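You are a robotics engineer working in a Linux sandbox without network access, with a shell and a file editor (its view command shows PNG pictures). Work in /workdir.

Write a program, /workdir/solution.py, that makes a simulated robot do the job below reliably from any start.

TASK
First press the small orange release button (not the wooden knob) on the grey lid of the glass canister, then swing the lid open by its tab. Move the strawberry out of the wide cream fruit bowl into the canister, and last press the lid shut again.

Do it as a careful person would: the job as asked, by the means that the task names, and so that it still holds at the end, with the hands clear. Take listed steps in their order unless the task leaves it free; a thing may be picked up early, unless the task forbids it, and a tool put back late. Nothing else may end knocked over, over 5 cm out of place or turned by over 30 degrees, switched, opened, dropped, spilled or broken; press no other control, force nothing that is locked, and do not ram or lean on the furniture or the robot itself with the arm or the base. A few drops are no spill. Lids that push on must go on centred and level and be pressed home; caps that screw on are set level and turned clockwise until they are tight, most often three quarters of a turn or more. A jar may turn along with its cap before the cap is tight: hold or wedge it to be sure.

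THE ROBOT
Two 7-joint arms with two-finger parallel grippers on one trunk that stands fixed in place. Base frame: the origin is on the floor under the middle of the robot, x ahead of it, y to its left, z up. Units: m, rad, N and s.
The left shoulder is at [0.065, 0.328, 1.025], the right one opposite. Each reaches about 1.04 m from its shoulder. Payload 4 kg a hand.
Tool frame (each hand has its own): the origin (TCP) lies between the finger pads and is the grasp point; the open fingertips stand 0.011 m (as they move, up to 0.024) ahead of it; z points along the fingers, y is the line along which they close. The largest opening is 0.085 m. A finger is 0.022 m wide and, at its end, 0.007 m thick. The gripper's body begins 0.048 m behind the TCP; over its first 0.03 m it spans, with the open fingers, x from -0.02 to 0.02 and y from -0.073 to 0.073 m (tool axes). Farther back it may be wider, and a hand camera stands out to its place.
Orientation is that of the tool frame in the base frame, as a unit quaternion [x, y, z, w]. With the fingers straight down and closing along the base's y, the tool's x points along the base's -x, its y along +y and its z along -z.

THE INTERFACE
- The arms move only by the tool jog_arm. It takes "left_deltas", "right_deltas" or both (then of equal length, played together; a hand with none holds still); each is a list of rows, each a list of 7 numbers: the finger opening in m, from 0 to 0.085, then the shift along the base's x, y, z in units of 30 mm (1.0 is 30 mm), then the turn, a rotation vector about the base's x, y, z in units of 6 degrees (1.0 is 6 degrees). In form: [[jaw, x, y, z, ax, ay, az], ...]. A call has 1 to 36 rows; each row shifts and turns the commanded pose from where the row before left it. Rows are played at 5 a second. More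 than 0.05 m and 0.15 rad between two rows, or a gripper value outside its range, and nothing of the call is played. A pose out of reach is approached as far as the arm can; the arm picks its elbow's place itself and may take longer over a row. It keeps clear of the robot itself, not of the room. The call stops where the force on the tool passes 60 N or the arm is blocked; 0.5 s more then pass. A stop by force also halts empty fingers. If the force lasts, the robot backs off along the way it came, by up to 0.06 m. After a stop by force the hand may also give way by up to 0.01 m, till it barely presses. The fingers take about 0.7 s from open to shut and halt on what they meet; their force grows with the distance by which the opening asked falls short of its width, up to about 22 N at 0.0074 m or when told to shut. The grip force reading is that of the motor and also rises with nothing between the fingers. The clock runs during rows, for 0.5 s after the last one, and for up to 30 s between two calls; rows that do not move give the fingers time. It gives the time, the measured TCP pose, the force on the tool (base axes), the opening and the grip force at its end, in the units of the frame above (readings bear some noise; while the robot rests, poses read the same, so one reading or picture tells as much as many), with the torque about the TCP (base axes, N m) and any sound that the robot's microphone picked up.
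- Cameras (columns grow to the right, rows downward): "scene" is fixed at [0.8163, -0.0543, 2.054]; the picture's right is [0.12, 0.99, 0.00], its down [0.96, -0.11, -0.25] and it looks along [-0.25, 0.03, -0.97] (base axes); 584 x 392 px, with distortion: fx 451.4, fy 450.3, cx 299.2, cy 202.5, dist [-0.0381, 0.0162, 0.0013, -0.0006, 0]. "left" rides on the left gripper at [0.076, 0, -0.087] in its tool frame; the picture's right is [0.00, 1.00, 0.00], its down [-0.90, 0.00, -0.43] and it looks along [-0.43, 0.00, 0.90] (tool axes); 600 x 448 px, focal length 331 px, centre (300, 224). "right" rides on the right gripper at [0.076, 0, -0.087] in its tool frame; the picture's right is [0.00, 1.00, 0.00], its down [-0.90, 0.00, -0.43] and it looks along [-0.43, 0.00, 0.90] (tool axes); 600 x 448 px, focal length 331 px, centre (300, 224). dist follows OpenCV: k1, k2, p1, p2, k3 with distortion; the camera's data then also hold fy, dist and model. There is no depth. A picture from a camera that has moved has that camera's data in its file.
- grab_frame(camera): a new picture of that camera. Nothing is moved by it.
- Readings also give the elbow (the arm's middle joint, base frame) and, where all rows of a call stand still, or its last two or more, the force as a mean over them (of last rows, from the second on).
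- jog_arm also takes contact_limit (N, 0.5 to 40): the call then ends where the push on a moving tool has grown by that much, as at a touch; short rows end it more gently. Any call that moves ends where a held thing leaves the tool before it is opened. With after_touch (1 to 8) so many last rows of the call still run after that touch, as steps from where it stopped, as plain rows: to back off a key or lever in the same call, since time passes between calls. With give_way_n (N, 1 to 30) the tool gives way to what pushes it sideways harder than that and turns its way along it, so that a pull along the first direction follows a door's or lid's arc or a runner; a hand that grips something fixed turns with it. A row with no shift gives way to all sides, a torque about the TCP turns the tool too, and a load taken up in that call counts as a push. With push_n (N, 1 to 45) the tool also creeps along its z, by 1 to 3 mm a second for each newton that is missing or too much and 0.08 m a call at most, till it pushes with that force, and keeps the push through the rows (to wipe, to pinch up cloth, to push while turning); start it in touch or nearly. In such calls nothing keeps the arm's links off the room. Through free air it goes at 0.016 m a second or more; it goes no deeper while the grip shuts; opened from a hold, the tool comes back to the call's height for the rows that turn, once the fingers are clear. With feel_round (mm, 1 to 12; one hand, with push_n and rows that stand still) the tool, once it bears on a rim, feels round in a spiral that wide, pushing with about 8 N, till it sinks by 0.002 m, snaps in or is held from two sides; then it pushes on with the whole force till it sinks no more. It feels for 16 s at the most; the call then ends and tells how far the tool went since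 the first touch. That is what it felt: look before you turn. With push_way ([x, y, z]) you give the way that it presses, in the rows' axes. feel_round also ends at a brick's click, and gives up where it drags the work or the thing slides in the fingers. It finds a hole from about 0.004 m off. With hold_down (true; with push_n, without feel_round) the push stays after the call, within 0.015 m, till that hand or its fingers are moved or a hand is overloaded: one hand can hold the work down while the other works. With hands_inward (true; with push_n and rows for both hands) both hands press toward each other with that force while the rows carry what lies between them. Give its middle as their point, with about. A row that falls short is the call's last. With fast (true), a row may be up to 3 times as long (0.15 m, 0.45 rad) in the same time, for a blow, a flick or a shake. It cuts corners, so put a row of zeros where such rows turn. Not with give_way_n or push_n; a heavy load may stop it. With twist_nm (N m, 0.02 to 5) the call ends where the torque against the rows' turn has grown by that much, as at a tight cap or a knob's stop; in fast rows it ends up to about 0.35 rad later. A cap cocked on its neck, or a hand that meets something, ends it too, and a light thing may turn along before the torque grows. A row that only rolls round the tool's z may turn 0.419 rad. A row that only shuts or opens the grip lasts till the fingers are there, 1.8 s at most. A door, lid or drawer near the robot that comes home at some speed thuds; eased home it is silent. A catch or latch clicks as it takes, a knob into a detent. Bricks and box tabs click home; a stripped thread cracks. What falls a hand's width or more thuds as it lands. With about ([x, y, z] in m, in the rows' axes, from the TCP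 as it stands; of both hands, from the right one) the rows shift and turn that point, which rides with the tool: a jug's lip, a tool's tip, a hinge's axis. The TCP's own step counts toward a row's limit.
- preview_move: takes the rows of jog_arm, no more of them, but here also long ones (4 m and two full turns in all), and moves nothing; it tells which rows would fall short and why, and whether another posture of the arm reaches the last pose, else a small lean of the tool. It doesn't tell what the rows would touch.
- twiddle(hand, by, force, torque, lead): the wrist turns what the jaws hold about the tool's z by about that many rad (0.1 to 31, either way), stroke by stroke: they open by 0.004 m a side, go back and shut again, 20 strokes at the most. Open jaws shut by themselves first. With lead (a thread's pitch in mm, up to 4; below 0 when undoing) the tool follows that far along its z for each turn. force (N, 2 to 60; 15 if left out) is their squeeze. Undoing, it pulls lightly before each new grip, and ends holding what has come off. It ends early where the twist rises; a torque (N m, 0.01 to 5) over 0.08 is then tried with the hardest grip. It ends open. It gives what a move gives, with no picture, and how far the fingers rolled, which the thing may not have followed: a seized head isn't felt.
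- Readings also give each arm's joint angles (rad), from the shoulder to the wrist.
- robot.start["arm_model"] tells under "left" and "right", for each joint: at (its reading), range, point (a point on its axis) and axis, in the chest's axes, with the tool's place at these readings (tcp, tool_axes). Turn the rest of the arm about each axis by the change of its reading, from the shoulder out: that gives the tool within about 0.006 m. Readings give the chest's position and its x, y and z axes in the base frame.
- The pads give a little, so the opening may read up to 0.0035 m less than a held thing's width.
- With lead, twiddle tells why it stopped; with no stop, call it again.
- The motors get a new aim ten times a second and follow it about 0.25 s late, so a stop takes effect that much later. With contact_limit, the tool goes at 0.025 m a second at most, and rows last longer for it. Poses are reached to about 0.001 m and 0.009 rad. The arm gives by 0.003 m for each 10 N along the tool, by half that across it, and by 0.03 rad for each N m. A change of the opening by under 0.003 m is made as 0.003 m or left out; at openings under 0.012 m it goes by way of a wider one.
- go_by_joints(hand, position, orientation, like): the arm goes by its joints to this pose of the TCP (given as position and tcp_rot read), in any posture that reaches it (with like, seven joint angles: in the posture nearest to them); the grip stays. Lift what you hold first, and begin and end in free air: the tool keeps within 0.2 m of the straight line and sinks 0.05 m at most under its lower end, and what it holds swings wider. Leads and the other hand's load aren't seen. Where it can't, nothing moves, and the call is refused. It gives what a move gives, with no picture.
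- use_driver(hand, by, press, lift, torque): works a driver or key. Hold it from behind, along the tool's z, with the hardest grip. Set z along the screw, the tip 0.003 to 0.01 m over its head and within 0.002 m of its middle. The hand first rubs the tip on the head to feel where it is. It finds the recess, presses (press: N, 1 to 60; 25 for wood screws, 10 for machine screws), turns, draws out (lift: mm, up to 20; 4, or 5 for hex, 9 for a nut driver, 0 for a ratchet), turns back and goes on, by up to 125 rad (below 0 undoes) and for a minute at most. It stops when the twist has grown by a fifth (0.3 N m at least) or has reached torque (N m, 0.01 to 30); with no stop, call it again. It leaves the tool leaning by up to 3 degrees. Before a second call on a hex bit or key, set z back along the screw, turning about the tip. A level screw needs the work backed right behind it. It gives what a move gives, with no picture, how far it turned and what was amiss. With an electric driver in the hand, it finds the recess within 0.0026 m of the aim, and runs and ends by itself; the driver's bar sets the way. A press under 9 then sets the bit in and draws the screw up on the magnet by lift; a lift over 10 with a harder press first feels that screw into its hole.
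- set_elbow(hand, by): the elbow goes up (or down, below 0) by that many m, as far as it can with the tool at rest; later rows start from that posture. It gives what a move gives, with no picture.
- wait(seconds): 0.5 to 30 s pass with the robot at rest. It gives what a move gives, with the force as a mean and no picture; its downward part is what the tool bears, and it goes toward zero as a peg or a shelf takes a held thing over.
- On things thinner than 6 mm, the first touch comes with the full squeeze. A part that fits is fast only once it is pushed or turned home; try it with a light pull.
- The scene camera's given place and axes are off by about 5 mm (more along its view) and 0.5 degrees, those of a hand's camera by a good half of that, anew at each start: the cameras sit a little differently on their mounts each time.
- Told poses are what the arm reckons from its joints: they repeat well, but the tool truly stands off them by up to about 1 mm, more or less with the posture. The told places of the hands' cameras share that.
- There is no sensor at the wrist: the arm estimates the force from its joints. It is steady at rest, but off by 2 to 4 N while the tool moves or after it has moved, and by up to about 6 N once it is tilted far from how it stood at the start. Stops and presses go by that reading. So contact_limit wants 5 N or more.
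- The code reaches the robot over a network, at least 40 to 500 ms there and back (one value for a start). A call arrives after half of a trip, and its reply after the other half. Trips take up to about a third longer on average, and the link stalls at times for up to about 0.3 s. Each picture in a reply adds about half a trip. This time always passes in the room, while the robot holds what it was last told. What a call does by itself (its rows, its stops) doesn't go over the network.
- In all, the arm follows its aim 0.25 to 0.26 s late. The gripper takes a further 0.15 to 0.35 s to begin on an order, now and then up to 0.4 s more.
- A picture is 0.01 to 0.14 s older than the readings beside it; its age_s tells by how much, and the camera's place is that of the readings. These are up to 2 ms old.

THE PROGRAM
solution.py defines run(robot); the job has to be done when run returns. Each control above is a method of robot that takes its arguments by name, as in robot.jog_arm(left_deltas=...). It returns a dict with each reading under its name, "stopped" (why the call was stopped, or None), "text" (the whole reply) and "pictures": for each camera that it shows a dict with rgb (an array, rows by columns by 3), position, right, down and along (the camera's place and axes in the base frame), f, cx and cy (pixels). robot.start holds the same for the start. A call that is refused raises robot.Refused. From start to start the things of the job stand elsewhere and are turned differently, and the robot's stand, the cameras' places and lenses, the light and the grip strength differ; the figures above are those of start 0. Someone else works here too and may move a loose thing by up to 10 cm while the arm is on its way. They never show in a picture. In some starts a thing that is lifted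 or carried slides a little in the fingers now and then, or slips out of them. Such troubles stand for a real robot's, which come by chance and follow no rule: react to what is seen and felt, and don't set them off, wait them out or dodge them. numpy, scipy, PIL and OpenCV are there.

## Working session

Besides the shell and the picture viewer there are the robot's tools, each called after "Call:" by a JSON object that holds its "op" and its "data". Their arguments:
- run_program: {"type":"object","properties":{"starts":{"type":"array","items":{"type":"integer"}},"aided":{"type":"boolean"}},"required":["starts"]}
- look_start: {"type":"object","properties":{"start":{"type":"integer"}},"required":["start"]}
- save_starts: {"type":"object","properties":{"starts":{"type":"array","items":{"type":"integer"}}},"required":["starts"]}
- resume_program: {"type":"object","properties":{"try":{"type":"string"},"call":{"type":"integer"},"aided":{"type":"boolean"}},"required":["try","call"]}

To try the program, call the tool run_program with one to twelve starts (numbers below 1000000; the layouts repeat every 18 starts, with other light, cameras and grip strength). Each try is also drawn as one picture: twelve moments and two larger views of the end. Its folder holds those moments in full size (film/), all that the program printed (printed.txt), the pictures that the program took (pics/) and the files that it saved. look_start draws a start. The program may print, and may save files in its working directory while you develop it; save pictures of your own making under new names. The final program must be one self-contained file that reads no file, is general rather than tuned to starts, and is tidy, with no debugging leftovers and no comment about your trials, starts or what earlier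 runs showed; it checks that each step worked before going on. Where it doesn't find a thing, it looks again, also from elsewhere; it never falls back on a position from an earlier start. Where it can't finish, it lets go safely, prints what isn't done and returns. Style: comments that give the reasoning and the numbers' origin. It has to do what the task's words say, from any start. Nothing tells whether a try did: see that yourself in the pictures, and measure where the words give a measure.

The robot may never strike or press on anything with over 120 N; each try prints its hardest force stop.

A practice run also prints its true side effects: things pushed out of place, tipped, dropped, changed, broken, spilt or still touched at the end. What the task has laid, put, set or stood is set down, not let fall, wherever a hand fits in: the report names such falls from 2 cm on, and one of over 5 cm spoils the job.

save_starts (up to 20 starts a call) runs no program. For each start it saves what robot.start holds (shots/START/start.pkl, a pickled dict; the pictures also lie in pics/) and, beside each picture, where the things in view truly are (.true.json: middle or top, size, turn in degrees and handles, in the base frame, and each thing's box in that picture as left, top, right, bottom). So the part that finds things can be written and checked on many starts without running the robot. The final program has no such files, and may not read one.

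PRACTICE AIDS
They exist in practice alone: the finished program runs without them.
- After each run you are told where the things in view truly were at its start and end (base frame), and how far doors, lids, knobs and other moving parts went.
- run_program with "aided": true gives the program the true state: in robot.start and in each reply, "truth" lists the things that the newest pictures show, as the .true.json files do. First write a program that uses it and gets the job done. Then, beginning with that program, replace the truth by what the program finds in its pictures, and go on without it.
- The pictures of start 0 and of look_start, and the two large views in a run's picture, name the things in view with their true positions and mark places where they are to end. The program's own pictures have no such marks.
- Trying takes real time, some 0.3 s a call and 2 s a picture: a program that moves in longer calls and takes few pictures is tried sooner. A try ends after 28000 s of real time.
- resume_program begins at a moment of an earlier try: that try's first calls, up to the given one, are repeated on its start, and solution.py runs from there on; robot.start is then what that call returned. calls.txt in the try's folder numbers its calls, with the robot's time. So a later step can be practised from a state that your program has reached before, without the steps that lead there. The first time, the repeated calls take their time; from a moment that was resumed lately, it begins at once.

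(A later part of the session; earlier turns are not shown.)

```bash
cd /workdir; cut -c1-260 runs/019_start215/log.txt; echo; grep -v "^fit\|^bowl score" runs/019_start213/log.txt | cut -c1-220
```

```text
  S discover 3 [0.563 0.145 1.051] [107.8   0. ] bowl None berry None ERR [ 5.  -1.8 -3.6] 0.3 0.0
calibrate [90, 11, 0, 123, 147, 196, 140, 92, 184, 159] [98, 11, 0, 152, 154, 207, 160, 98, 198, 185] {'scene': array([ 1.4,  1.9, -4. , -7.7,  5.2,  0.5]), 'left': array([ 1.3, -0.2, -0.4,  0.6, -1.5,  2.8]), 'right': array([-1.2,  0.2,  4.1, -0.9,  1.5,  4.5
berries [(np.float64(1.23), array([ 0.821, -0.099,  0.935]), np.float64(23.7)), (np.float64(0.73), array([ 0.825, -0.099,  0.935]), np.float64(19.8)), (np.float64(0.63), array([ 0.821, -0.097,  0.935]), np.float64(28.4)), (np.float64(1.23), array([ 0.82 , -0.0
bowl score 2.32 -0.54
  S survey 10 [0.559 0.146 1.053] [107.5  -0. ] bowl [ 0.865 -0.139] berry [ 0.819 -0.097  0.935] ERR [ 1.2 -1.3 -1.7] 0.0 -0.0 berry [-1.7  0.9 -1.2]
DONE find the things
fit [7, 187, 234] [7, 198, 250]
bowl score 0.99 0.97
  S canister 13 [0.559 0.145 1.053] [107.7   0. ] bowl [ 0.865 -0.14 ] berry [ 0.819 -0.097  0.935] ERR [ 1.5 -2.  -1.7] 0.1 0.0
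fit [7, 167, 216] [7, 176, 256]
bowl score 0.91 0.89
  S canister 16 [0.559 0.145 1.053] [107.7  -0. ] bowl [ 0.867 -0.14 ] berry [ 0.819 -0.097  0.935] ERR [ 1.5 -1.9 -1.7] 0.1 -0.0
   R right jog_arm 105.1 None ['heard: click']
press 16 off [ 0.062  0.168 -1.688] F [-3.2 -0.4 15.6]
DONE press the release button
fit [91, 75, 182] [99, 151, 205]
bowl score 0.96 0.93
  S canister 19 [0.559 0.145 1.053] [107.7  -0. ] bowl [ 0.867 -0.141] berry [ 0.819 -0.097  0.935] ERR [ 1.4 -1.6 -1.7] 0.2 -0.0
fit [75, 70, 221] [80, 132, 231]
bowl score 0.79 0.74
  S canister 22 [0.559 0.145 1.053] [107.8  -0. ] bowl [ 0.865 -0.139] berry [ 0.819 -0.097  0.935] ERR [ 1.4 -1.7 -1.7] 0.3 -0.0
press 38 off [ 0.324  1.062 -0.479] F [-10.4  -5.8  37.9]
lift 1 rise -1.9 load 0.1 Fz 0.0 sq 0.1 w 0.014 hold [-10.   -5.7  37.7]
lift 2 rise 0.5 load 0.4 Fz 0.2 sq 0.3 w 0.014 hold [-10.4  -6.   38. ]
lift 3 rise 1.4 load 4.0 Fz 3.6 sq 2.0 w 0.0148 hold [-9.5 -6.1 37. ]
lift 4 rise 3.3 load 7.2 Fz 7.2 sq 3.2 w 0.0151 hold [-8.7 -7.  37.2]
lift 5 rise 8.5 load 3.5 Fz 1.7 sq 2.4 w 0.0143 hold [-8.1 -7.  36.5]
lift 6 rise 10.2 load 3.4 Fz 2.8 sq 1.8 w 0.0143 hold [-8.9 -7.9 37.3]
fit [91, 83, 193] [98, 152, 216]
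bowl score 1.03 0.97
  S canister 25 [0.561 0.146 1.053] [107.2   2.6] bowl [ 0.867 -0.141] berry [ 0.819 -0.097  0.935] ERR [ 0.7 -1.  -1.7] 0.4 -0.0
fit [94, 81, 83] [102, 150, 132]
bowl score 0.81 0.81
  S canister 28 [0.56  0.145 1.053] [106.2   2.4] bowl [ 0.866 -0.141] berry [ 0.819 -0.097  0.935] ERR [ 0.3 -1.7 -1.7] -0.6 -0.2
fit [47, 93, 92] [48, 115, 156]
bowl score 0.8 0.79
  S canister 31 [0.56  0.149 1.053] [106.7  96.5] bowl [ 0.867 -0.141] berry [ 0.819 -0.097  0.935] ERR [ 0.4  1.6 -2.4] -0.2 -0.2
DONE open the lid
bowl score 0.83 0.82
berries [(np.float64(1.23), array([ 0.82 , -0.098,  0.935]), np.float64(23.7))]
  S berry 34 [0.56  0.149 1.053] [106.7  96.5] bowl [ 0.867 -0.141] berry [ 0.82  -0.098  0.935] ERR [ 0.4  1.6 -2.4] -0.2 -0.2 berry [-1.2  0.2 -1.2]
bowl score 0.75 0.73
berries [(np.float64(2.23), array([ 0.815, -0.095,  0.935]), np.float64(23.7)), (np.float64(0.2), array([ 0.821, -0.101,  0.935]), np.float64(26.9))]
  S berry 37 [0.56  0.149 1.053] [106.7  96.5] bowl [ 0.865 -0.141] berry [ 0.821 -0.101  0.935] ERR [ 0.4  1.6 -2.4] -0.2 -0.2 berry [ 0.4 -2.7 -1.2]
bowl score 0.62 0.6
berries [(np.float64(0.15), array([ 0.822, -0.101,  0.935]), np.float64(26.9))]
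  S berry 40 [0.56  0.149 1.053] [106.7  96.5] bowl [ 0.866 -0.141] berry [ 0.822 -0.101  0.935] ERR [ 0.4  1.6 -2.4] -0.2 -0.2 berry [ 1.2 -2.7 -1.2]
grip 0.027000000000000003 0.0276 1.5 [-0.5 -0.8 -1.1]
in hand [(array([ 2.817, -1.705]), array([28.057, 24.366]))] 0.0276 1.8
fit [57, 97, 0] [60, 115, 0]
bowl score 0.74 0.72
  S canister 44 [0.561 0.147 1.053] [106.6  95.9] bowl [ 0.864 -0.141] berry [ 0.822 -0.101  0.935] ERR [ 0.9 -0.4 -2.4] -0.3 -0.8
fit [5, 37, 20] [6, 64, 23]
bowl score 0.82 0.66
  S canister 47 [0.561 0.146 1.053] [107.   93.8] bowl [ 0.867 -0.141] berry [ 0.822 -0.101  0.935] ERR [ 1.  -1.5 -2.4] 0.2 -2.9
fit [5, 32, 4] [8, 55, 7]
bowl score 0.82 0.81
  S canister 50 [0.561 0.146 1.053] [106.8  93.6] bowl [ 0.866 -0.141] berry [ 0.822 -0.101  0.935] ERR [ 1.3 -1.6 -2.4] 0.0 -3.1
in hand [(array([ 0.07 , -1.516]), array([28.683, 25.005]))] 0.0276 1.3
in [-1.1  2.5  1. ] 0.0276 1.7
bowl score 0.8 0.79
berries [(np.float64(2.14), array([0.553, 0.142, 0.935]), np.float64(17.5)), (np.float64(0.25), array([0.56 , 0.153, 0.935]), np.float64(31.3)), (np.float64(0.26), array([0.559, 0.147, 0.935]), np.float64(30.2))]
  S berry 54 [0.561 0.146 1.053] [106.8  93.6] bowl [ 0.866 -0.141] berry [0.56  0.153 0.935] ERR [ 1.3 -1.6 -2.4] 0.0 -3.1 berry [ 3.8  4.6 -1.2]
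DONE put the strawberry into the canister
fit [2, 47, 16] [4, 66, 19]
bowl score 0.79 0.78
  S canister 57 [0.561 0.146 1.053] [106.8  94.3] bowl [ 0.866 -0.141] berry [0.56  0.153 0.935] ERR [ 0.9 -1.1 -2.4] 0.0 -2.4
fit [49, 91, 98] [51, 116, 126]
bowl score 0.87 0.85
  S canister 60 [0.56  0.149 1.053] [106.8  96.5] bowl [ 0.867 -0.141] berry [0.56  0.153 0.935] ERR [ 0.3  1.2 -2.4] -0.1 -0.2
fit [94, 80, 67] [102, 143, 157]
bowl score 0.84 0.82
  S canister 63 [0.56  0.145 1.053] [107.    2.4] bowl [ 0.867 -0.141] berry [0.56  0.153 0.935] ERR [ 0.5 -1.7 -1.7] 0.2 -0.2
fit [81, 199, 159] [88, 217, 175]
bowl score 0.53 0.48
  S canister 66 [0.56  0.147 1.053] [107.1   2.6] bowl [ 0.863 -0.14 ] berry [0.56  0.153 0.935] ERR [ 0.2 -0.2 -1.7] 0.3 -0.0
fit [51, 206, 139] [59, 229, 153]
bowl score 0.52 0.52
  S canister 69 [0.56  0.147 1.053] [107.    2.6] bowl [ 0.863 -0.14 ] berry [0.56  0.153 0.935] ERR [ 0.4 -0.1 -1.7] 0.2 -0.0
   R left jog_arm 362.7 None ['heard: click']
press 30 off [ 1.271 -0.316 -4.683] F [-4.1  3.7 30.7]
fit [87, 194, 154] [95, 209, 169]
bowl score 0.53 0.53
  S canister 72 [0.56  0.147 1.053] [107.   0.] bowl [ 0.863 -0.14 ] berry [0.56  0.153 0.935] ERR [ 0.3  0.  -1.7] 0.2 0.0
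DONE press the lid shut

  S discover 3 [ 0.629 -0.101  1.057] [158.6   0. ] bowl None berry None ERR [-9.5 -8.5  2.4] 0.3 0.0
calibrate [91, 0, 0, 137, 138, 188, 174, 89, 186, 184] [101, 0, 0, 143, 144, 202, 182, 99, 196, 198] {'scene': array([-2.4, -2. ,  1.7,  4.1, -8.2,  1.2]), 'left': array([ 0.7,  0. , -1.8, -0.8,  1.6, -1.3]), 'right': ar
berries [(np.float64(1.19), array([0.931, 0.1  , 0.937]), np.float64(25.2)), (np.float64(0.66), array([0.934, 0.098, 0.937]), np.float64(29.9)), (np.float64(0.74), array([0.935, 0.096, 0.937]), np.float64(22.3)), (np.flo
  S survey 10 [ 0.639 -0.094  1.055] [158.4  -0. ] bowl [0.994 0.101] berry [0.93  0.097 0.937] ERR [ 0.3 -2.   0.1] 0.1 -0.0 berry [-4.1 -2.8  0.6]
DONE find the things
  S canister 13 [ 0.639 -0.094  1.055] [158.3  -0.1] bowl [0.993 0.1  ] berry [0.93  0.097 0.937] ERR [ 0.4 -2.4  0.1] -0.0 -0.1
  S canister 16 [ 0.639 -0.094  1.055] [158.3   0. ] bowl [0.994 0.101] berry [0.93  0.097 0.937] ERR [ 0.4 -2.3  0.1] 0.0 0.0
   R left jog_arm 81.7 None ['heard: click']
press 16 off [ 0.606  0.64  -3.136] F [-0.6  2.3 16.4]
DONE press the release button
  S canister 19 [ 0.639 -0.094  1.055] [158.4  -0.1] bowl [0.994 0.101] berry [0.93  0.097 0.937] ERR [ 0.5 -2.   0.1] 0.1 -0.1
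  S canister 22 [ 0.64  -0.094  1.055] [158.5  -0. ] bowl [0.994 0.101] berry [0.93  0.097 0.937] ERR [ 0.6 -2.   0.1] 0.2 -0.0
press 38 off [-0.092  0.121 -2.243] F [-5.3 -6.3 37.5]
lift 1 rise -1.3 load -0.7 Fz -1.5 sq 0.0 w 0.0139 hold [-5.3 -6.3 37.6]
lift 2 rise -0.3 load 3.2 Fz 1.8 sq 2.1 w 0.0143 hold [-4.6 -6.2 37. ]
lift 3 rise 0.8 load 6.0 Fz 5.2 sq 3.1 w 0.015 hold [-3.5 -5.2 38.2]
lift 4 rise 6.5 load 3.5 Fz 3.8 sq 1.4 w 0.0143 hold [-3.6 -5.6 38.5]
lift 5 rise 8.1 load 3.6 Fz 3.6 sq 1.6 w 0.0143 hold [-3.5 -5.3 39. ]
lift 6 rise 11.3 load 4.1 Fz 3.3 sq 2.2 w 0.0143 hold [-4.  -5.3 39.2]
  S canister 25 [ 0.64  -0.094  1.055] [158.6   2.5] bowl [0.994 0.101] berry [0.93  0.097 0.937] ERR [ 0.7 -2.1  0.2] 0.3 -0.1
  S canister 28 [ 0.639 -0.095  1.055] [158.8   2.1] bowl [0.994 0.101] berry [0.93  0.097 0.937] ERR [ 0.3 -2.7  0.2] 0.5 -0.5
  S canister 31 [ 0.637 -0.094  1.055] [158.3  96. ] bowl [0.994 0.101] berry [0.93  0.097 0.937] ERR [-1.7 -2.8 -0.5] -0.0 -0.1
DONE open the lid
berries [(np.float64(1.19), array([0.931, 0.1  , 0.937]), np.float64(25.2)), (np.float64(0.56), array([0.931, 0.093, 0.937]), np.float64(25.4))]
  S berry 34 [ 0.637 -0.094  1.055] [158.3  96. ] bowl [0.994 0.101] berry [0.931 0.093 0.937] ERR [-1.7 -2.8 -0.5] -0.0 -0.1 berry [-3.2 -7.2  0.6]
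berries [(np.float64(0.21), array([0.932, 0.098, 0.937]), np.float64(26.3)), (np.float64(0.56), array([0.931, 0.095, 0.937]), np.float64(28.9))]
  S berry 37 [ 0.637 -0.094  1.055] [158.3  96. ] bowl [0.992 0.101] berry [0.932 0.098 0.937] ERR [-1.7 -2.8 -0.5] -0.0 -0.1 berry [-2.  -2.4  0.6]
berries [(np.float64(0.16), array([0.933, 0.098, 0.937]), np.float64(25.7))]
  S berry 40 [ 0.637 -0.094  1.055] [158.3  96. ] bowl [0.993 0.101] berry [0.933 0.098 0.937] ERR [-1.7 -2.8 -0.5] -0.0 -0.1 berry [-1.3 -2.1  0.6]
grip 0.027000000000000003 0.0275 0.7 [ 0.1  0.8 -0.6]
in hand [(array([1.106, 0.124]), array([28.886, 27.325]))] 0.0275 0.9
  S canister 44 [ 0.638 -0.093  1.055] [158.4  95.9] bowl [0.994 0.101] berry [0.933 0.098 0.937] ERR [-0.9 -2.4 -0.5] 0.1 -0.2
  S canister 47 [ 0.638 -0.093  1.055] [158.6  95.9] bowl [0.994 0.101] berry [0.933 0.098 0.937] ERR [-1.6 -2.6 -0.5] 0.3 -0.2
  S canister 50 [ 0.637 -0.093  1.055] [158.6  96.1] bowl [0.993 0.101] berry [0.933 0.098 0.937] ERR [-1.9 -2.7 -0.5] 0.3 -0.0
in hand [(array([ 1.036, -1.074]), array([30.677, 26.794]))] 0.0275 0.8
in [ 1.7 -1.   0. ] 0.0275 1.7
berries [(np.float64(2.14), array([ 0.638, -0.112,  0.937]), np.float64(19.7)), (np.float64(0.28), array([ 0.64 , -0.111,  0.937]), np.float64(26.7)), (np.float64(0.43), array([ 0.641, -0.11 ,  0.937]), np.float64(23.3))
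  S berry 54 [ 0.637 -0.093  1.055] [158.6  96.1] bowl [0.993 0.101] berry [ 0.64  -0.111  0.937] ERR [-1.9 -2.7 -0.5] 0.3 -0.0 berry [-0.7 -2.5  2.6]
DONE put the strawberry into the canister
  S canister 57 [ 0.637 -0.094  1.055] [158.7  96. ] bowl [0.994 0.101] berry [ 0.64  -0.111  0.937] ERR [-1.9 -2.8 -0.5] 0.4 -0.1
  S canister 60 [ 0.637 -0.094  1.055] [158.4  96.1] bowl [0.993 0.101] berry [ 0.64  -0.111  0.937] ERR [-1.8 -2.8 -0.5] 0.1 -0.0
  S canister 63 [ 0.639 -0.095  1.055] [158.7   2.3] bowl [0.994 0.101] berry [ 0.64  -0.111  0.937] ERR [ 0.5 -2.5  0.2] 0.3 -0.3
  S canister 66 [ 0.639 -0.094  1.055] [158.5   2.5] bowl [0.995 0.101] berry [ 0.64  -0.111  0.937] ERR [ 0.2 -2.1  0.2] 0.2 -0.1
  S canister 69 [ 0.639 -0.094  1.055] [158.7   2.6] bowl [0.994 0.101] berry [ 0.64  -0.111  0.937] ERR [ 0.1 -2.3  0.2] 0.4 -0.0
   R left jog_arm 289.4 None ['heard: click']
press 30 off [ 0.046  0.014 -5.941] F [-2.8  5.8 30.1]
  S canister 72 [ 0.639 -0.094  1.055] [158.5   0. ] bowl [0.995 0.101] berry [ 0.64  -0.111  0.937] ERR [ 0.1 -2.2  0.1] -0.3 0.0
DONE press the lid shut
```

View /workdir/runs/019_start215/film.png

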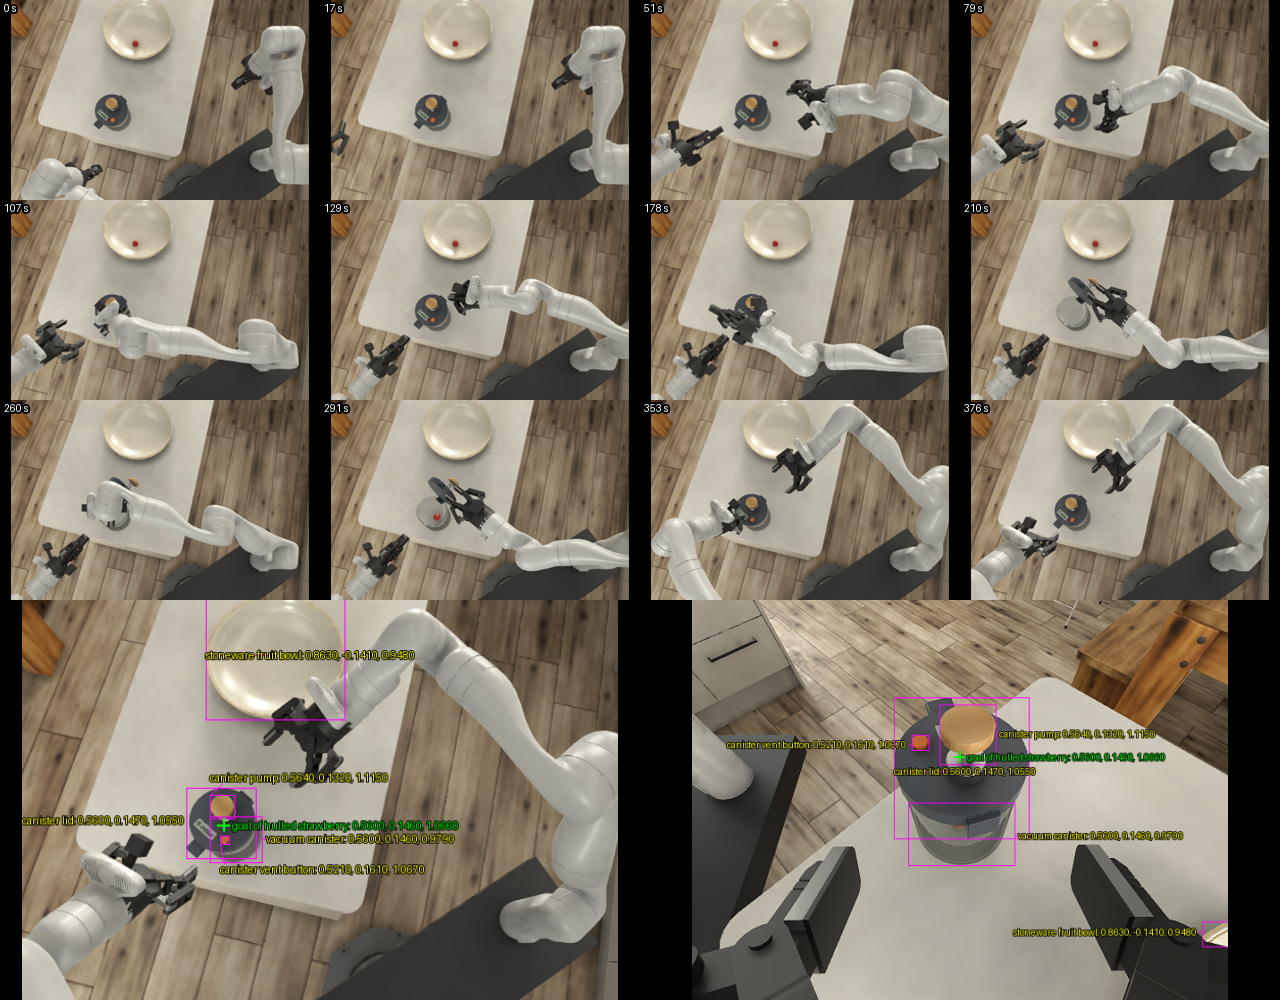

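Call:
{"op": "run_program", "data": {"starts": [216,217,218,219,220,221,222,223,224,225,226,227], "aided": true}}

```text
start 216: the program ran to its end; ended at 399 s after 267 calls; force stops 0; side effects: none; picture: runs/020_start216/film.png
truly, at the start (base frame, m): canister vent button middle [0.712, 0.076, 1.067], slid to -0.0 (shut 0.0, open 0.003); canister lid middle [0.675, 0.092, 1.055], turned to -0.0 degrees (shut 0.0, open 100.0); hulled strawberry middle [0.893, -0.045, 0.936], turned -135.0 degrees; vacuum canister middle [0.675, 0.093, 0.979], turned 12.0 degrees; canister pump middle [0.671, 0.108, 1.115], slid to -0.0 (shut 0.0, open 0.028)
truly, at the end (base frame, m): canister vent button middle [0.714, 0.075, 1.067], slid to -0.0 (shut 0.0, open 0.003); canister lid middle [0.676, 0.091, 1.055], turned to -0.0 degrees (shut 0.0, open 100.0); vacuum canister middle [0.676, 0.092, 0.979], turned 13.0 degrees; canister pump middle [0.672, 0.107, 1.115], slid to -0.0 (shut 0.0, open 0.028); stoneware fruit bowl middle [0.936, -0.087, 0.948], turned -135.0 degrees
truly, parts that move: canister vent button slides from 0 (shut) to 3 (open) mm: -0 at the start, -0 to 3 on the way, -0 at the end; canister lid turns from 0 (shut) to 100 (open) degrees: -0 at the start, -0 to 96.9 on the way, -0 at the end; canister pump slides from 0 (shut) to 28 (open) mm: -0 at the start, -0 to -0 on the way, -0 at the end
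Trouble: no arm can get at a view of the canister.
Trouble: the right arm was stopped: stopped in row 15 (right hand): the arm was blocked; the commanded pose is now the measured one.
Trouble: the right arm was stopped: stopped in row 15 (right hand): the arm was blocked; the commanded pose is now the measured one.
Done.

start 217: the program ran to its end; ended at 329 s after 184 calls; force stops 0; side effects: none; picture: runs/020_start217/film.png
truly, at the start (base frame, m): canister vent button middle [0.562, -0.011, 1.067], slid to -0.0 (shut 0.0, open 0.003); canister lid middle [0.522, -0.015, 1.055], turned to -0.0 degrees (shut 0.0, open 100.0); hulled strawberry middle [0.834, 0.15, 0.936], turned -90.0 degrees; vacuum canister middle [0.521, -0.014, 0.979], turned 41.0 degrees; canister pump middle [0.511, -0.003, 1.115], slid to -0.0 (shut 0.0, open 0.028)
truly, at the end (base frame, m): canister vent button middle [0.563, -0.011, 1.067], slid to -0.0 (shut 0.0, open 0.003); canister lid middle [0.522, -0.015, 1.055], turned to -0.0 degrees (shut 0.0, open 100.0); hulled strawberry middle [0.519, -0.015, 0.935], turned -160.0 degrees; vacuum canister middle [0.521, -0.014, 0.979], turned 41.0 degrees; canister pump middle [0.511, -0.003, 1.115], slid to -0.0 (shut 0.0, open 0.028); stoneware fruit bowl middle [0.894, 0.15, 0.948], turned -90.0 degrees
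truly, parts that move: canister vent button slides from 0 (shut) to 3 (open) mm: -0 at the start, -0 to 3 on the way, -0 at the end; canister lid turns from 0 (shut) to 100 (open) degrees: -0 at the start, -0 to 96.2 on the way, -0 at the end; canister pump slides from 0 (shut) to 28 (open) mm: -0 at the start, -0 to -0 on the way, -0 at the end; island top drawer slides from 0 (shut) to 440 (open) mm: 0 at the start, 0 to 0 on the way, 0 at the end
Done.

start 218: the program ran to its end; ended at 281 s after 173 calls; force stops 0; side effects: none; picture: runs/020_start218/film.png
truly, at the start (base frame, m): canister vent button middle [0.617, -0.039, 1.067], slid to -0.0 (shut 0.0, open 0.003); canister lid middle [0.577, -0.039, 1.055], turned to -0.0 degrees (shut 0.0, open 100.0); hulled strawberry middle [0.8, 0.007, 0.936], turned -90.0 degrees; vacuum canister middle [0.576, -0.038, 0.979], turned 36.0 degrees; canister pump middle [0.567, -0.026, 1.115], slid to -0.0 (shut 0.0, open 0.028)
truly, at the end (base frame, m): canister vent button middle [0.618, -0.042, 1.067], slid to -0.0 (shut 0.0, open 0.003); canister lid middle [0.577, -0.041, 1.055], turned to -0.0 degrees (shut 0.0, open 100.0); hulled strawberry middle [0.56, -0.021, 0.935], turned -164.0 degrees; vacuum canister middle [0.577, -0.04, 0.979], turned 34.0 degrees; canister pump middle [0.568, -0.028, 1.115], slid to -0.0 (shut 0.0, open 0.028); stoneware fruit bowl middle [0.86, 0.007, 0.948], turned -90.0 degrees
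truly, parts that move: canister vent button slides from 0 (shut) to 3 (open) mm: -0 at the start, -0 to 3 on the way, -0 at the end; canister lid turns from 0 (shut) to 100 (open) degrees: -0 at the start, -0 to 96.6 on the way, -0 at the end; canister pump slides from 0 (shut) to 28 (open) mm: -0 at the start, -0 to -0 on the way, -0 at the end
Done.

start 219: the program ran to its end; ended at 328 s after 190 calls; force stops 0; side effects: none; picture: runs/020_start219/film.png
truly, at the start (base frame, m): canister vent button middle [0.627, -0.124, 1.067], slid to -0.0 (shut 0.0, open 0.003); canister lid middle [0.601, -0.092, 1.055], turned to -0.0 degrees (shut 0.0, open 100.0); hulled strawberry middle [0.728, 0.163, 0.936], turned -45.0 degrees; vacuum canister middle [0.602, -0.091, 0.979], turned -16.0 degrees; canister pump middle [0.606, -0.077, 1.115], slid to -0.0 (shut 0.0, open 0.028)
truly, at the end (base frame, m): canister vent button middle [0.627, -0.125, 1.067], slid to -0.0 (shut 0.0, open 0.003); canister lid middle [0.602, -0.093, 1.055], turned to -0.0 degrees (shut 0.0, open 100.0); hulled strawberry middle [0.612, -0.091, 0.935], turned -142.0 degrees; vacuum canister middle [0.602, -0.092, 0.979], turned -16.0 degrees; canister pump middle [0.606, -0.078, 1.115], slid to -0.0 (shut 0.0, open 0.028); stoneware fruit bowl middle [0.771, 0.205, 0.948], turned -45.0 degrees
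truly, parts that move: canister vent button slides from 0 (shut) to 3 (open) mm: -0 at the start, -0 to -0 on the way, -0 at the end; canister lid turns from 0 (shut) to 100 (open) degrees: -0 at the start, -0 to 96.4 on the way, -0 at the end; canister pump slides from 0 (shut) to 28 (open) mm: -0 at the start, -0 to -0 on the way, -0 at the end
Trouble: the right arm was stopped: stopped in row 7 (right hand): the held thing left the tool; the commanded pose is now the measured one.
Done.

start 220: the program ran to its end; ended at 301 s after 192 calls; force stops 0; side effects: none; picture: runs/020_start220/film.png
truly, at the start (base frame, m): canister vent button middle [0.577, -0.098, 1.067], slid to -0.0 (shut 0.0, open 0.003); canister lid middle [0.593, -0.06, 1.055], turned to -0.0 degrees (shut 0.0, open 100.0); hulled strawberry middle [0.821, 0.1, 0.936], turned -90.0 degrees; vacuum canister middle [0.594, -0.06, 0.979], turned -77.0 degrees; canister pump middle [0.609, -0.057, 1.115], slid to -0.0 (shut 0.0, open 0.028)
truly, at the end (base frame, m): canister vent button middle [0.577, -0.098, 1.067], slid to -0.0 (shut 0.0, open 0.003); canister lid middle [0.593, -0.061, 1.055], turned to -0.0 degrees (shut 0.0, open 100.0); vacuum canister middle [0.594, -0.06, 0.979], turned -77.0 degrees; canister pump middle [0.609, -0.057, 1.115], slid to -0.0 (shut 0.0, open 0.028); stoneware fruit bowl middle [0.881, 0.1, 0.948], turned -90.0 degrees
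truly, parts that move: canister vent button slides from 0 (shut) to 3 (open) mm: -0 at the start, -0 to 3 on the way, -0 at the end; canister lid turns from 0 (shut) to 100 (open) degrees: -0 at the start, -0 to 96.7 on the way, -0 at the end; canister pump slides from 0 (shut) to 28 (open) mm: -0 at the start, -0 to -0 on the way, -0 at the end
Trouble: the left arm refused a move: it found no way there; nothing moved.
Done.

start 221: the program ran to its end; ended at 269 s after 178 calls; force stops 0; side effects: none; picture: runs/020_start221/film.png
truly, at the start (base frame, m): canister vent button middle [0.681, 0.061, 1.067], slid to -0.0 (shut 0.0, open 0.003); canister lid middle [0.64, 0.068, 1.055], turned to -0.0 degrees (shut 0.0, open 100.0); hulled strawberry middle [0.87, -0.049, 0.936], turned -135.0 degrees; vacuum canister middle [0.64, 0.069, 0.979], turned 27.0 degrees; canister pump middle [0.633, 0.082, 1.115], slid to -0.0 (shut 0.0, open 0.028)
truly, at the end (base frame, m): canister vent button middle [0.683, 0.061, 1.067], slid to -0.0 (shut 0.0, open 0.003); canister lid middle [0.642, 0.067, 1.055], turned to -0.0 degrees (shut 0.0, open 100.0); hulled strawberry middle [0.646, 0.083, 0.934], turned -63.0 degrees; vacuum canister middle [0.642, 0.067, 0.979], turned 28.0 degrees; canister pump middle [0.635, 0.081, 1.115], slid to -0.0 (shut 0.0, open 0.028); stoneware fruit bowl middle [0.913, -0.091, 0.948], turned -135.0 degrees
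truly, parts that move: canister vent button slides from 0 (shut) to 3 (open) mm: -0 at the start, -0 to 3 on the way, -0 at the end; canister lid turns from 0 (shut) to 100 (open) degrees: -0 at the start, -0 to 96.9 on the way, -0 at the end; canister pump slides from 0 (shut) to 28 (open) mm: -0 at the start, -0 to -0 on the way, -0 at the end
Done.

start 222: the program ran to its end; ended at 439 s after 225 calls; force stops 0; side effects: none; picture: runs/020_start222/film.png
truly, at the start (base frame, m): canister vent button middle [0.542, -0.039, 1.067], slid to -0.0 (shut 0.0, open 0.003); canister lid middle [0.575, -0.063, 1.055], turned to -0.0 degrees (shut 0.0, open 100.0); hulled strawberry middle [0.701, 0.135, 0.936], turned -45.0 degrees; vacuum canister middle [0.575, -0.064, 0.979], turned 179.0 degrees; canister pump middle [0.575, -0.079, 1.115], slid to -0.0 (shut 0.0, open 0.028); stoneware fruit bowl middle [0.743, 0.177, 0.948], turned -45.0 degrees
truly, at the end (base frame, m): canister vent button middle [0.542, -0.039, 1.067], slid to -0.0 (shut 0.0, open 0.003); canister lid middle [0.575, -0.063, 1.055], turned to -0.0 degrees (shut 0.0, open 100.0); vacuum canister middle [0.575, -0.064, 0.979], turned 179.0 degrees; canister pump middle [0.575, -0.079, 1.115], slid to -0.0 (shut 0.0, open 0.028); stoneware fruit bowl middle [0.743, 0.177, 0.948], turned -45.0 degrees
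truly, parts that move: canister vent button slides from 0 (shut) to 3 (open) mm: -0 at the start, -0 to 3 on the way, -0 at the end; canister lid turns from 0 (shut) to 100 (open) degrees: -0 at the start, -0 to 96.2 on the way, -0 at the end; canister pump slides from 0 (shut) to 28 (open) mm: -0 at the start, -0 to -0 on the way, -0 at the end
Trouble: the left arm was stopped: stopped in row 2 (left hand): the held thing left the tool; the commanded pose is now the measured one.
Done.

start 223: the program ran to its end; ended at 310 s after 187 calls; force stops 0; side effects: none; picture: runs/020_start223/film.png
truly, at the start (base frame, m): canister vent button middle [0.651, -0.152, 1.067], slid to -0.0 (shut 0.0, open 0.003); canister lid middle [0.69, -0.161, 1.055], turned to -0.0 degrees (shut 0.0, open 100.0); hulled strawberry middle [0.885, 0.175, 0.936], turned -45.0 degrees; vacuum canister middle [0.691, -0.162, 0.979], turned -156.0 degrees; canister pump middle [0.697, -0.176, 1.115], slid to -0.0 (shut 0.0, open 0.028)
truly, at the end (base frame, m): canister vent button middle [0.651, -0.151, 1.067], slid to -0.0 (shut 0.0, open 0.003); canister lid middle [0.691, -0.16, 1.055], turned to -0.0 degrees (shut 0.0, open 100.0); hulled strawberry middle [0.707, -0.171, 0.934], turned -76.0 degrees; vacuum canister middle [0.691, -0.161, 0.979], turned -156.0 degrees; canister pump middle [0.697, -0.174, 1.115], slid to -0.0 (shut 0.0, open 0.028); stoneware fruit bowl middle [0.928, 0.218, 0.948], turned -45.0 degrees
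truly, parts that move: canister vent button slides from 0 (shut) to 3 (open) mm: -0 at the start, -0 to 3 on the way, -0 at the end; canister lid turns from 0 (shut) to 100 (open) degrees: -0 at the start, -0 to 97.2 on the way, -0 at the end; canister pump slides from 0 (shut) to 28 (open) mm: -0 at the start, -0 to -0 on the way, -0 at the end
Done.

start 224: the program ran to its end; ended at 249 s after 163 calls; force stops 0; side effects: none; picture: runs/020_start224/film.png
truly, at the start (base frame, m): canister vent button middle [0.571, -0.087, 1.067], slid to -0.0 (shut 0.0, open 0.003); canister lid middle [0.576, -0.127, 1.055], turned to -0.0 degrees (shut 0.0, open 100.0); hulled strawberry middle [0.801, 0.189, 0.936], turned -45.0 degrees; vacuum canister middle [0.575, -0.128, 0.979], turned 132.0 degrees; canister pump middle [0.564, -0.138, 1.115], slid to -0.0 (shut 0.0, open 0.028)
truly, at the end (base frame, m): canister vent button middle [0.573, -0.086, 1.067], slid to -0.0 (shut 0.0, open 0.003); canister lid middle [0.577, -0.127, 1.055], turned to -0.0 degrees (shut 0.0, open 100.0); hulled strawberry middle [0.585, -0.164, 0.935], turned -143.0 degrees; vacuum canister middle [0.576, -0.127, 0.979], turned 131.0 degrees; canister pump middle [0.565, -0.137, 1.115], slid to -0.0 (shut 0.0, open 0.028)
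truly, parts that move: canister vent button slides from 0 (shut) to 3 (open) mm: -0 at the start, -0 to -0 on the way, -0 at the end; canister lid turns from 0 (shut) to 100 (open) degrees: -0 at the start, -0 to 96.4 on the way, -0 at the end; canister pump slides from 0 (shut) to 28 (open) mm: -0 at the start, -0 to -0 on the way, -0 at the end
Done.

start 225: the program ran to its end; ended at 245 s after 172 calls; force stops 0; side effects: none; picture: runs/020_start225/film.png
truly, at the start (base frame, m): canister vent button middle [0.532, 0.078, 1.067], slid to -0.0 (shut 0.0, open 0.003); canister lid middle [0.493, 0.087, 1.055], turned to -0.0 degrees (shut 0.0, open 100.0); hulled strawberry middle [0.913, -0.135, 0.936], turned -135.0 degrees; vacuum canister middle [0.492, 0.088, 0.979], turned 24.0 degrees; canister pump middle [0.486, 0.101, 1.115], slid to -0.0 (shut 0.0, open 0.028)
truly, at the end (base frame, m): canister vent button middle [0.533, 0.077, 1.067], slid to -0.0 (shut 0.0, open 0.003); canister lid middle [0.493, 0.086, 1.055], turned to -0.0 degrees (shut 0.0, open 100.0); hulled strawberry middle [0.501, 0.09, 0.935], turned 170.0 degrees; vacuum canister middle [0.492, 0.087, 0.979], turned 23.0 degrees; canister pump middle [0.487, 0.101, 1.115], slid to -0.0 (shut 0.0, open 0.028)
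truly, parts that move: canister vent button slides from 0 (shut) to 3 (open) mm: -0 at the start, -0 to 3 on the way, -0 at the end; canister lid turns from 0 (shut) to 100 (open) degrees: -0 at the start, -0 to 96.3 on the way, -0 at the end; canister pump slides from 0 (shut) to 28 (open) mm: -0 at the start, -0 to -0 on the way, -0 at the end; island top drawer slides from 0 (shut) to 440 (open) mm: 0 at the start, 0 to 0 on the way, 0 at the end
Done.

start 226: the program ran to its end; ended at 304 s after 184 calls; force stops 0; side effects: none; picture: runs/020_start226/film.png
truly, at the start (base frame, m): canister vent button middle [0.618, -0.152, 1.067], slid to -0.0 (shut 0.0, open 0.003); canister lid middle [0.654, -0.133, 1.055], turned to -0.0 degrees (shut 0.0, open 100.0); hulled strawberry middle [0.737, 0.171, 0.936], turned -45.0 degrees; vacuum canister middle [0.655, -0.133, 0.979], turned -116.0 degrees; canister pump middle [0.668, -0.139, 1.115], slid to -0.0 (shut 0.0, open 0.028)
truly, at the end (base frame, m): canister vent button middle [0.617, -0.152, 1.067], slid to -0.0 (shut 0.0, open 0.003); canister lid middle [0.653, -0.132, 1.055], turned to -0.0 degrees (shut 0.0, open 100.0); hulled strawberry middle [0.666, -0.154, 0.934], turned -74.0 degrees; vacuum canister middle [0.654, -0.133, 0.979], turned -116.0 degrees; canister pump middle [0.668, -0.139, 1.115], slid to -0.0 (shut 0.0, open 0.028); stoneware fruit bowl middle [0.779, 0.214, 0.948], turned -45.0 degrees
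truly, parts that move: canister vent button slides from 0 (shut) to 3 (open) mm: -0 at the start, -0 to 3 on the way, -0 at the end; canister lid turns from 0 (shut) to 100 (open) degrees: -0 at the start, -0 to 97 on the way, -0 at the end; canister pump slides from 0 (shut) to 28 (open) mm: -0 at the start, -0 to -0 on the way, -0 at the end
Done.

start 227: the program ran to its end; ended at 378 s after 192 calls; force stops 0; side effects: none; picture: runs/020_start227/film.png
truly, at the start (base frame, m): canister vent button middle [0.538, 0.01, 1.067], slid to -0.0 (shut 0.0, open 0.003); canister lid middle [0.573, -0.012, 1.055], turned to -0.0 degrees (shut 0.0, open 100.0); hulled strawberry middle [0.789, 0.05, 0.936], turned -90.0 degrees; vacuum canister middle [0.573, -0.013, 0.979], turned -176.0 degrees; canister pump middle [0.574, -0.028, 1.115], slid to -0.0 (shut 0.0, open 0.028)
truly, at the end (base frame, m): canister vent button middle [0.539, 0.01, 1.067], slid to -0.0 (shut 0.0, open 0.003); canister lid middle [0.574, -0.012, 1.055], turned to -0.0 degrees (shut 0.0, open 100.0); vacuum canister middle [0.574, -0.013, 0.979], turned -176.0 degrees; canister pump middle [0.575, -0.028, 1.115], slid to -0.0 (shut 0.0, open 0.028); stoneware fruit bowl middle [0.849, 0.05, 0.948], turned -90.0 degrees
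truly, parts that move: canister vent button slides from 0 (shut) to 3 (open) mm: -0 at the start, -0 to 3 on the way, -0 at the end; canister lid turns from 0 (shut) to 100 (open) degrees: -0 at the start, -0 to 96.4 on the way, -0 at the end; canister pump slides from 0 (shut) to 28 (open) mm: -0 at the start, -0 to -0 on the way, -0 at the end
Done.
```

```bash
cd /workdir; ls; ls runs; wc -l src/*.py; cat dev/build.sh
```

```text
__pycache__
dev
pics
runs
shots
solution.py
src
start0
002_start0
003_start0
004_start0
005_start0
006_start0
007_start0
008_start0
009_start0
010_start0
011_start0
012_start0
015_start0
016_start1
016_start2
017_start10
017_start3
017_start4
017_start5
017_start6
017_start7
017_start8
017_start9
018_start10
018_start11
018_start15
018_start17
018_start3
018_start6
019_start213
019_start215
020_start216
020_start217
020_start218
020_start219
020_start220
020_start221
020_start222
020_start223
020_start224
020_start225
020_start226
020_start227
   46 src/a_base.py
  135 src/b_chain.py
   95 src/c_world.py
  370 src/d_eyes.py
   83 src/e_arm.py
  243 src/f_plan.py
  306 src/g_job.py
 1278 total
#!/bin/bash
# dev: with logging; final: logging lines stripped
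cd /workdir
python3 - "$1" <<'P'
import sys,re
R=lambda f:open(f).read().strip('\n')+'\n'
parts=['src/a_base.py','src/b_chain.py','src/c_world.py','src/d_eyes.py']+(['dev/debug.py'] if sys.argv[1]=='dev' else [])+['src/e_arm.py','src/f_plan.py','src/g_job.py']
s='\n\n'.join(map(R,parts))
if sys.argv[1]!='dev': s=re.sub(r'^ *(log|log_reply|self\.report|self\.eyes\.report)\(.*\n','',s,flags=re.M)
open('solution.py','w').write(s)
P
python3 -m py_compile solution.py && wc -l solution.py
```

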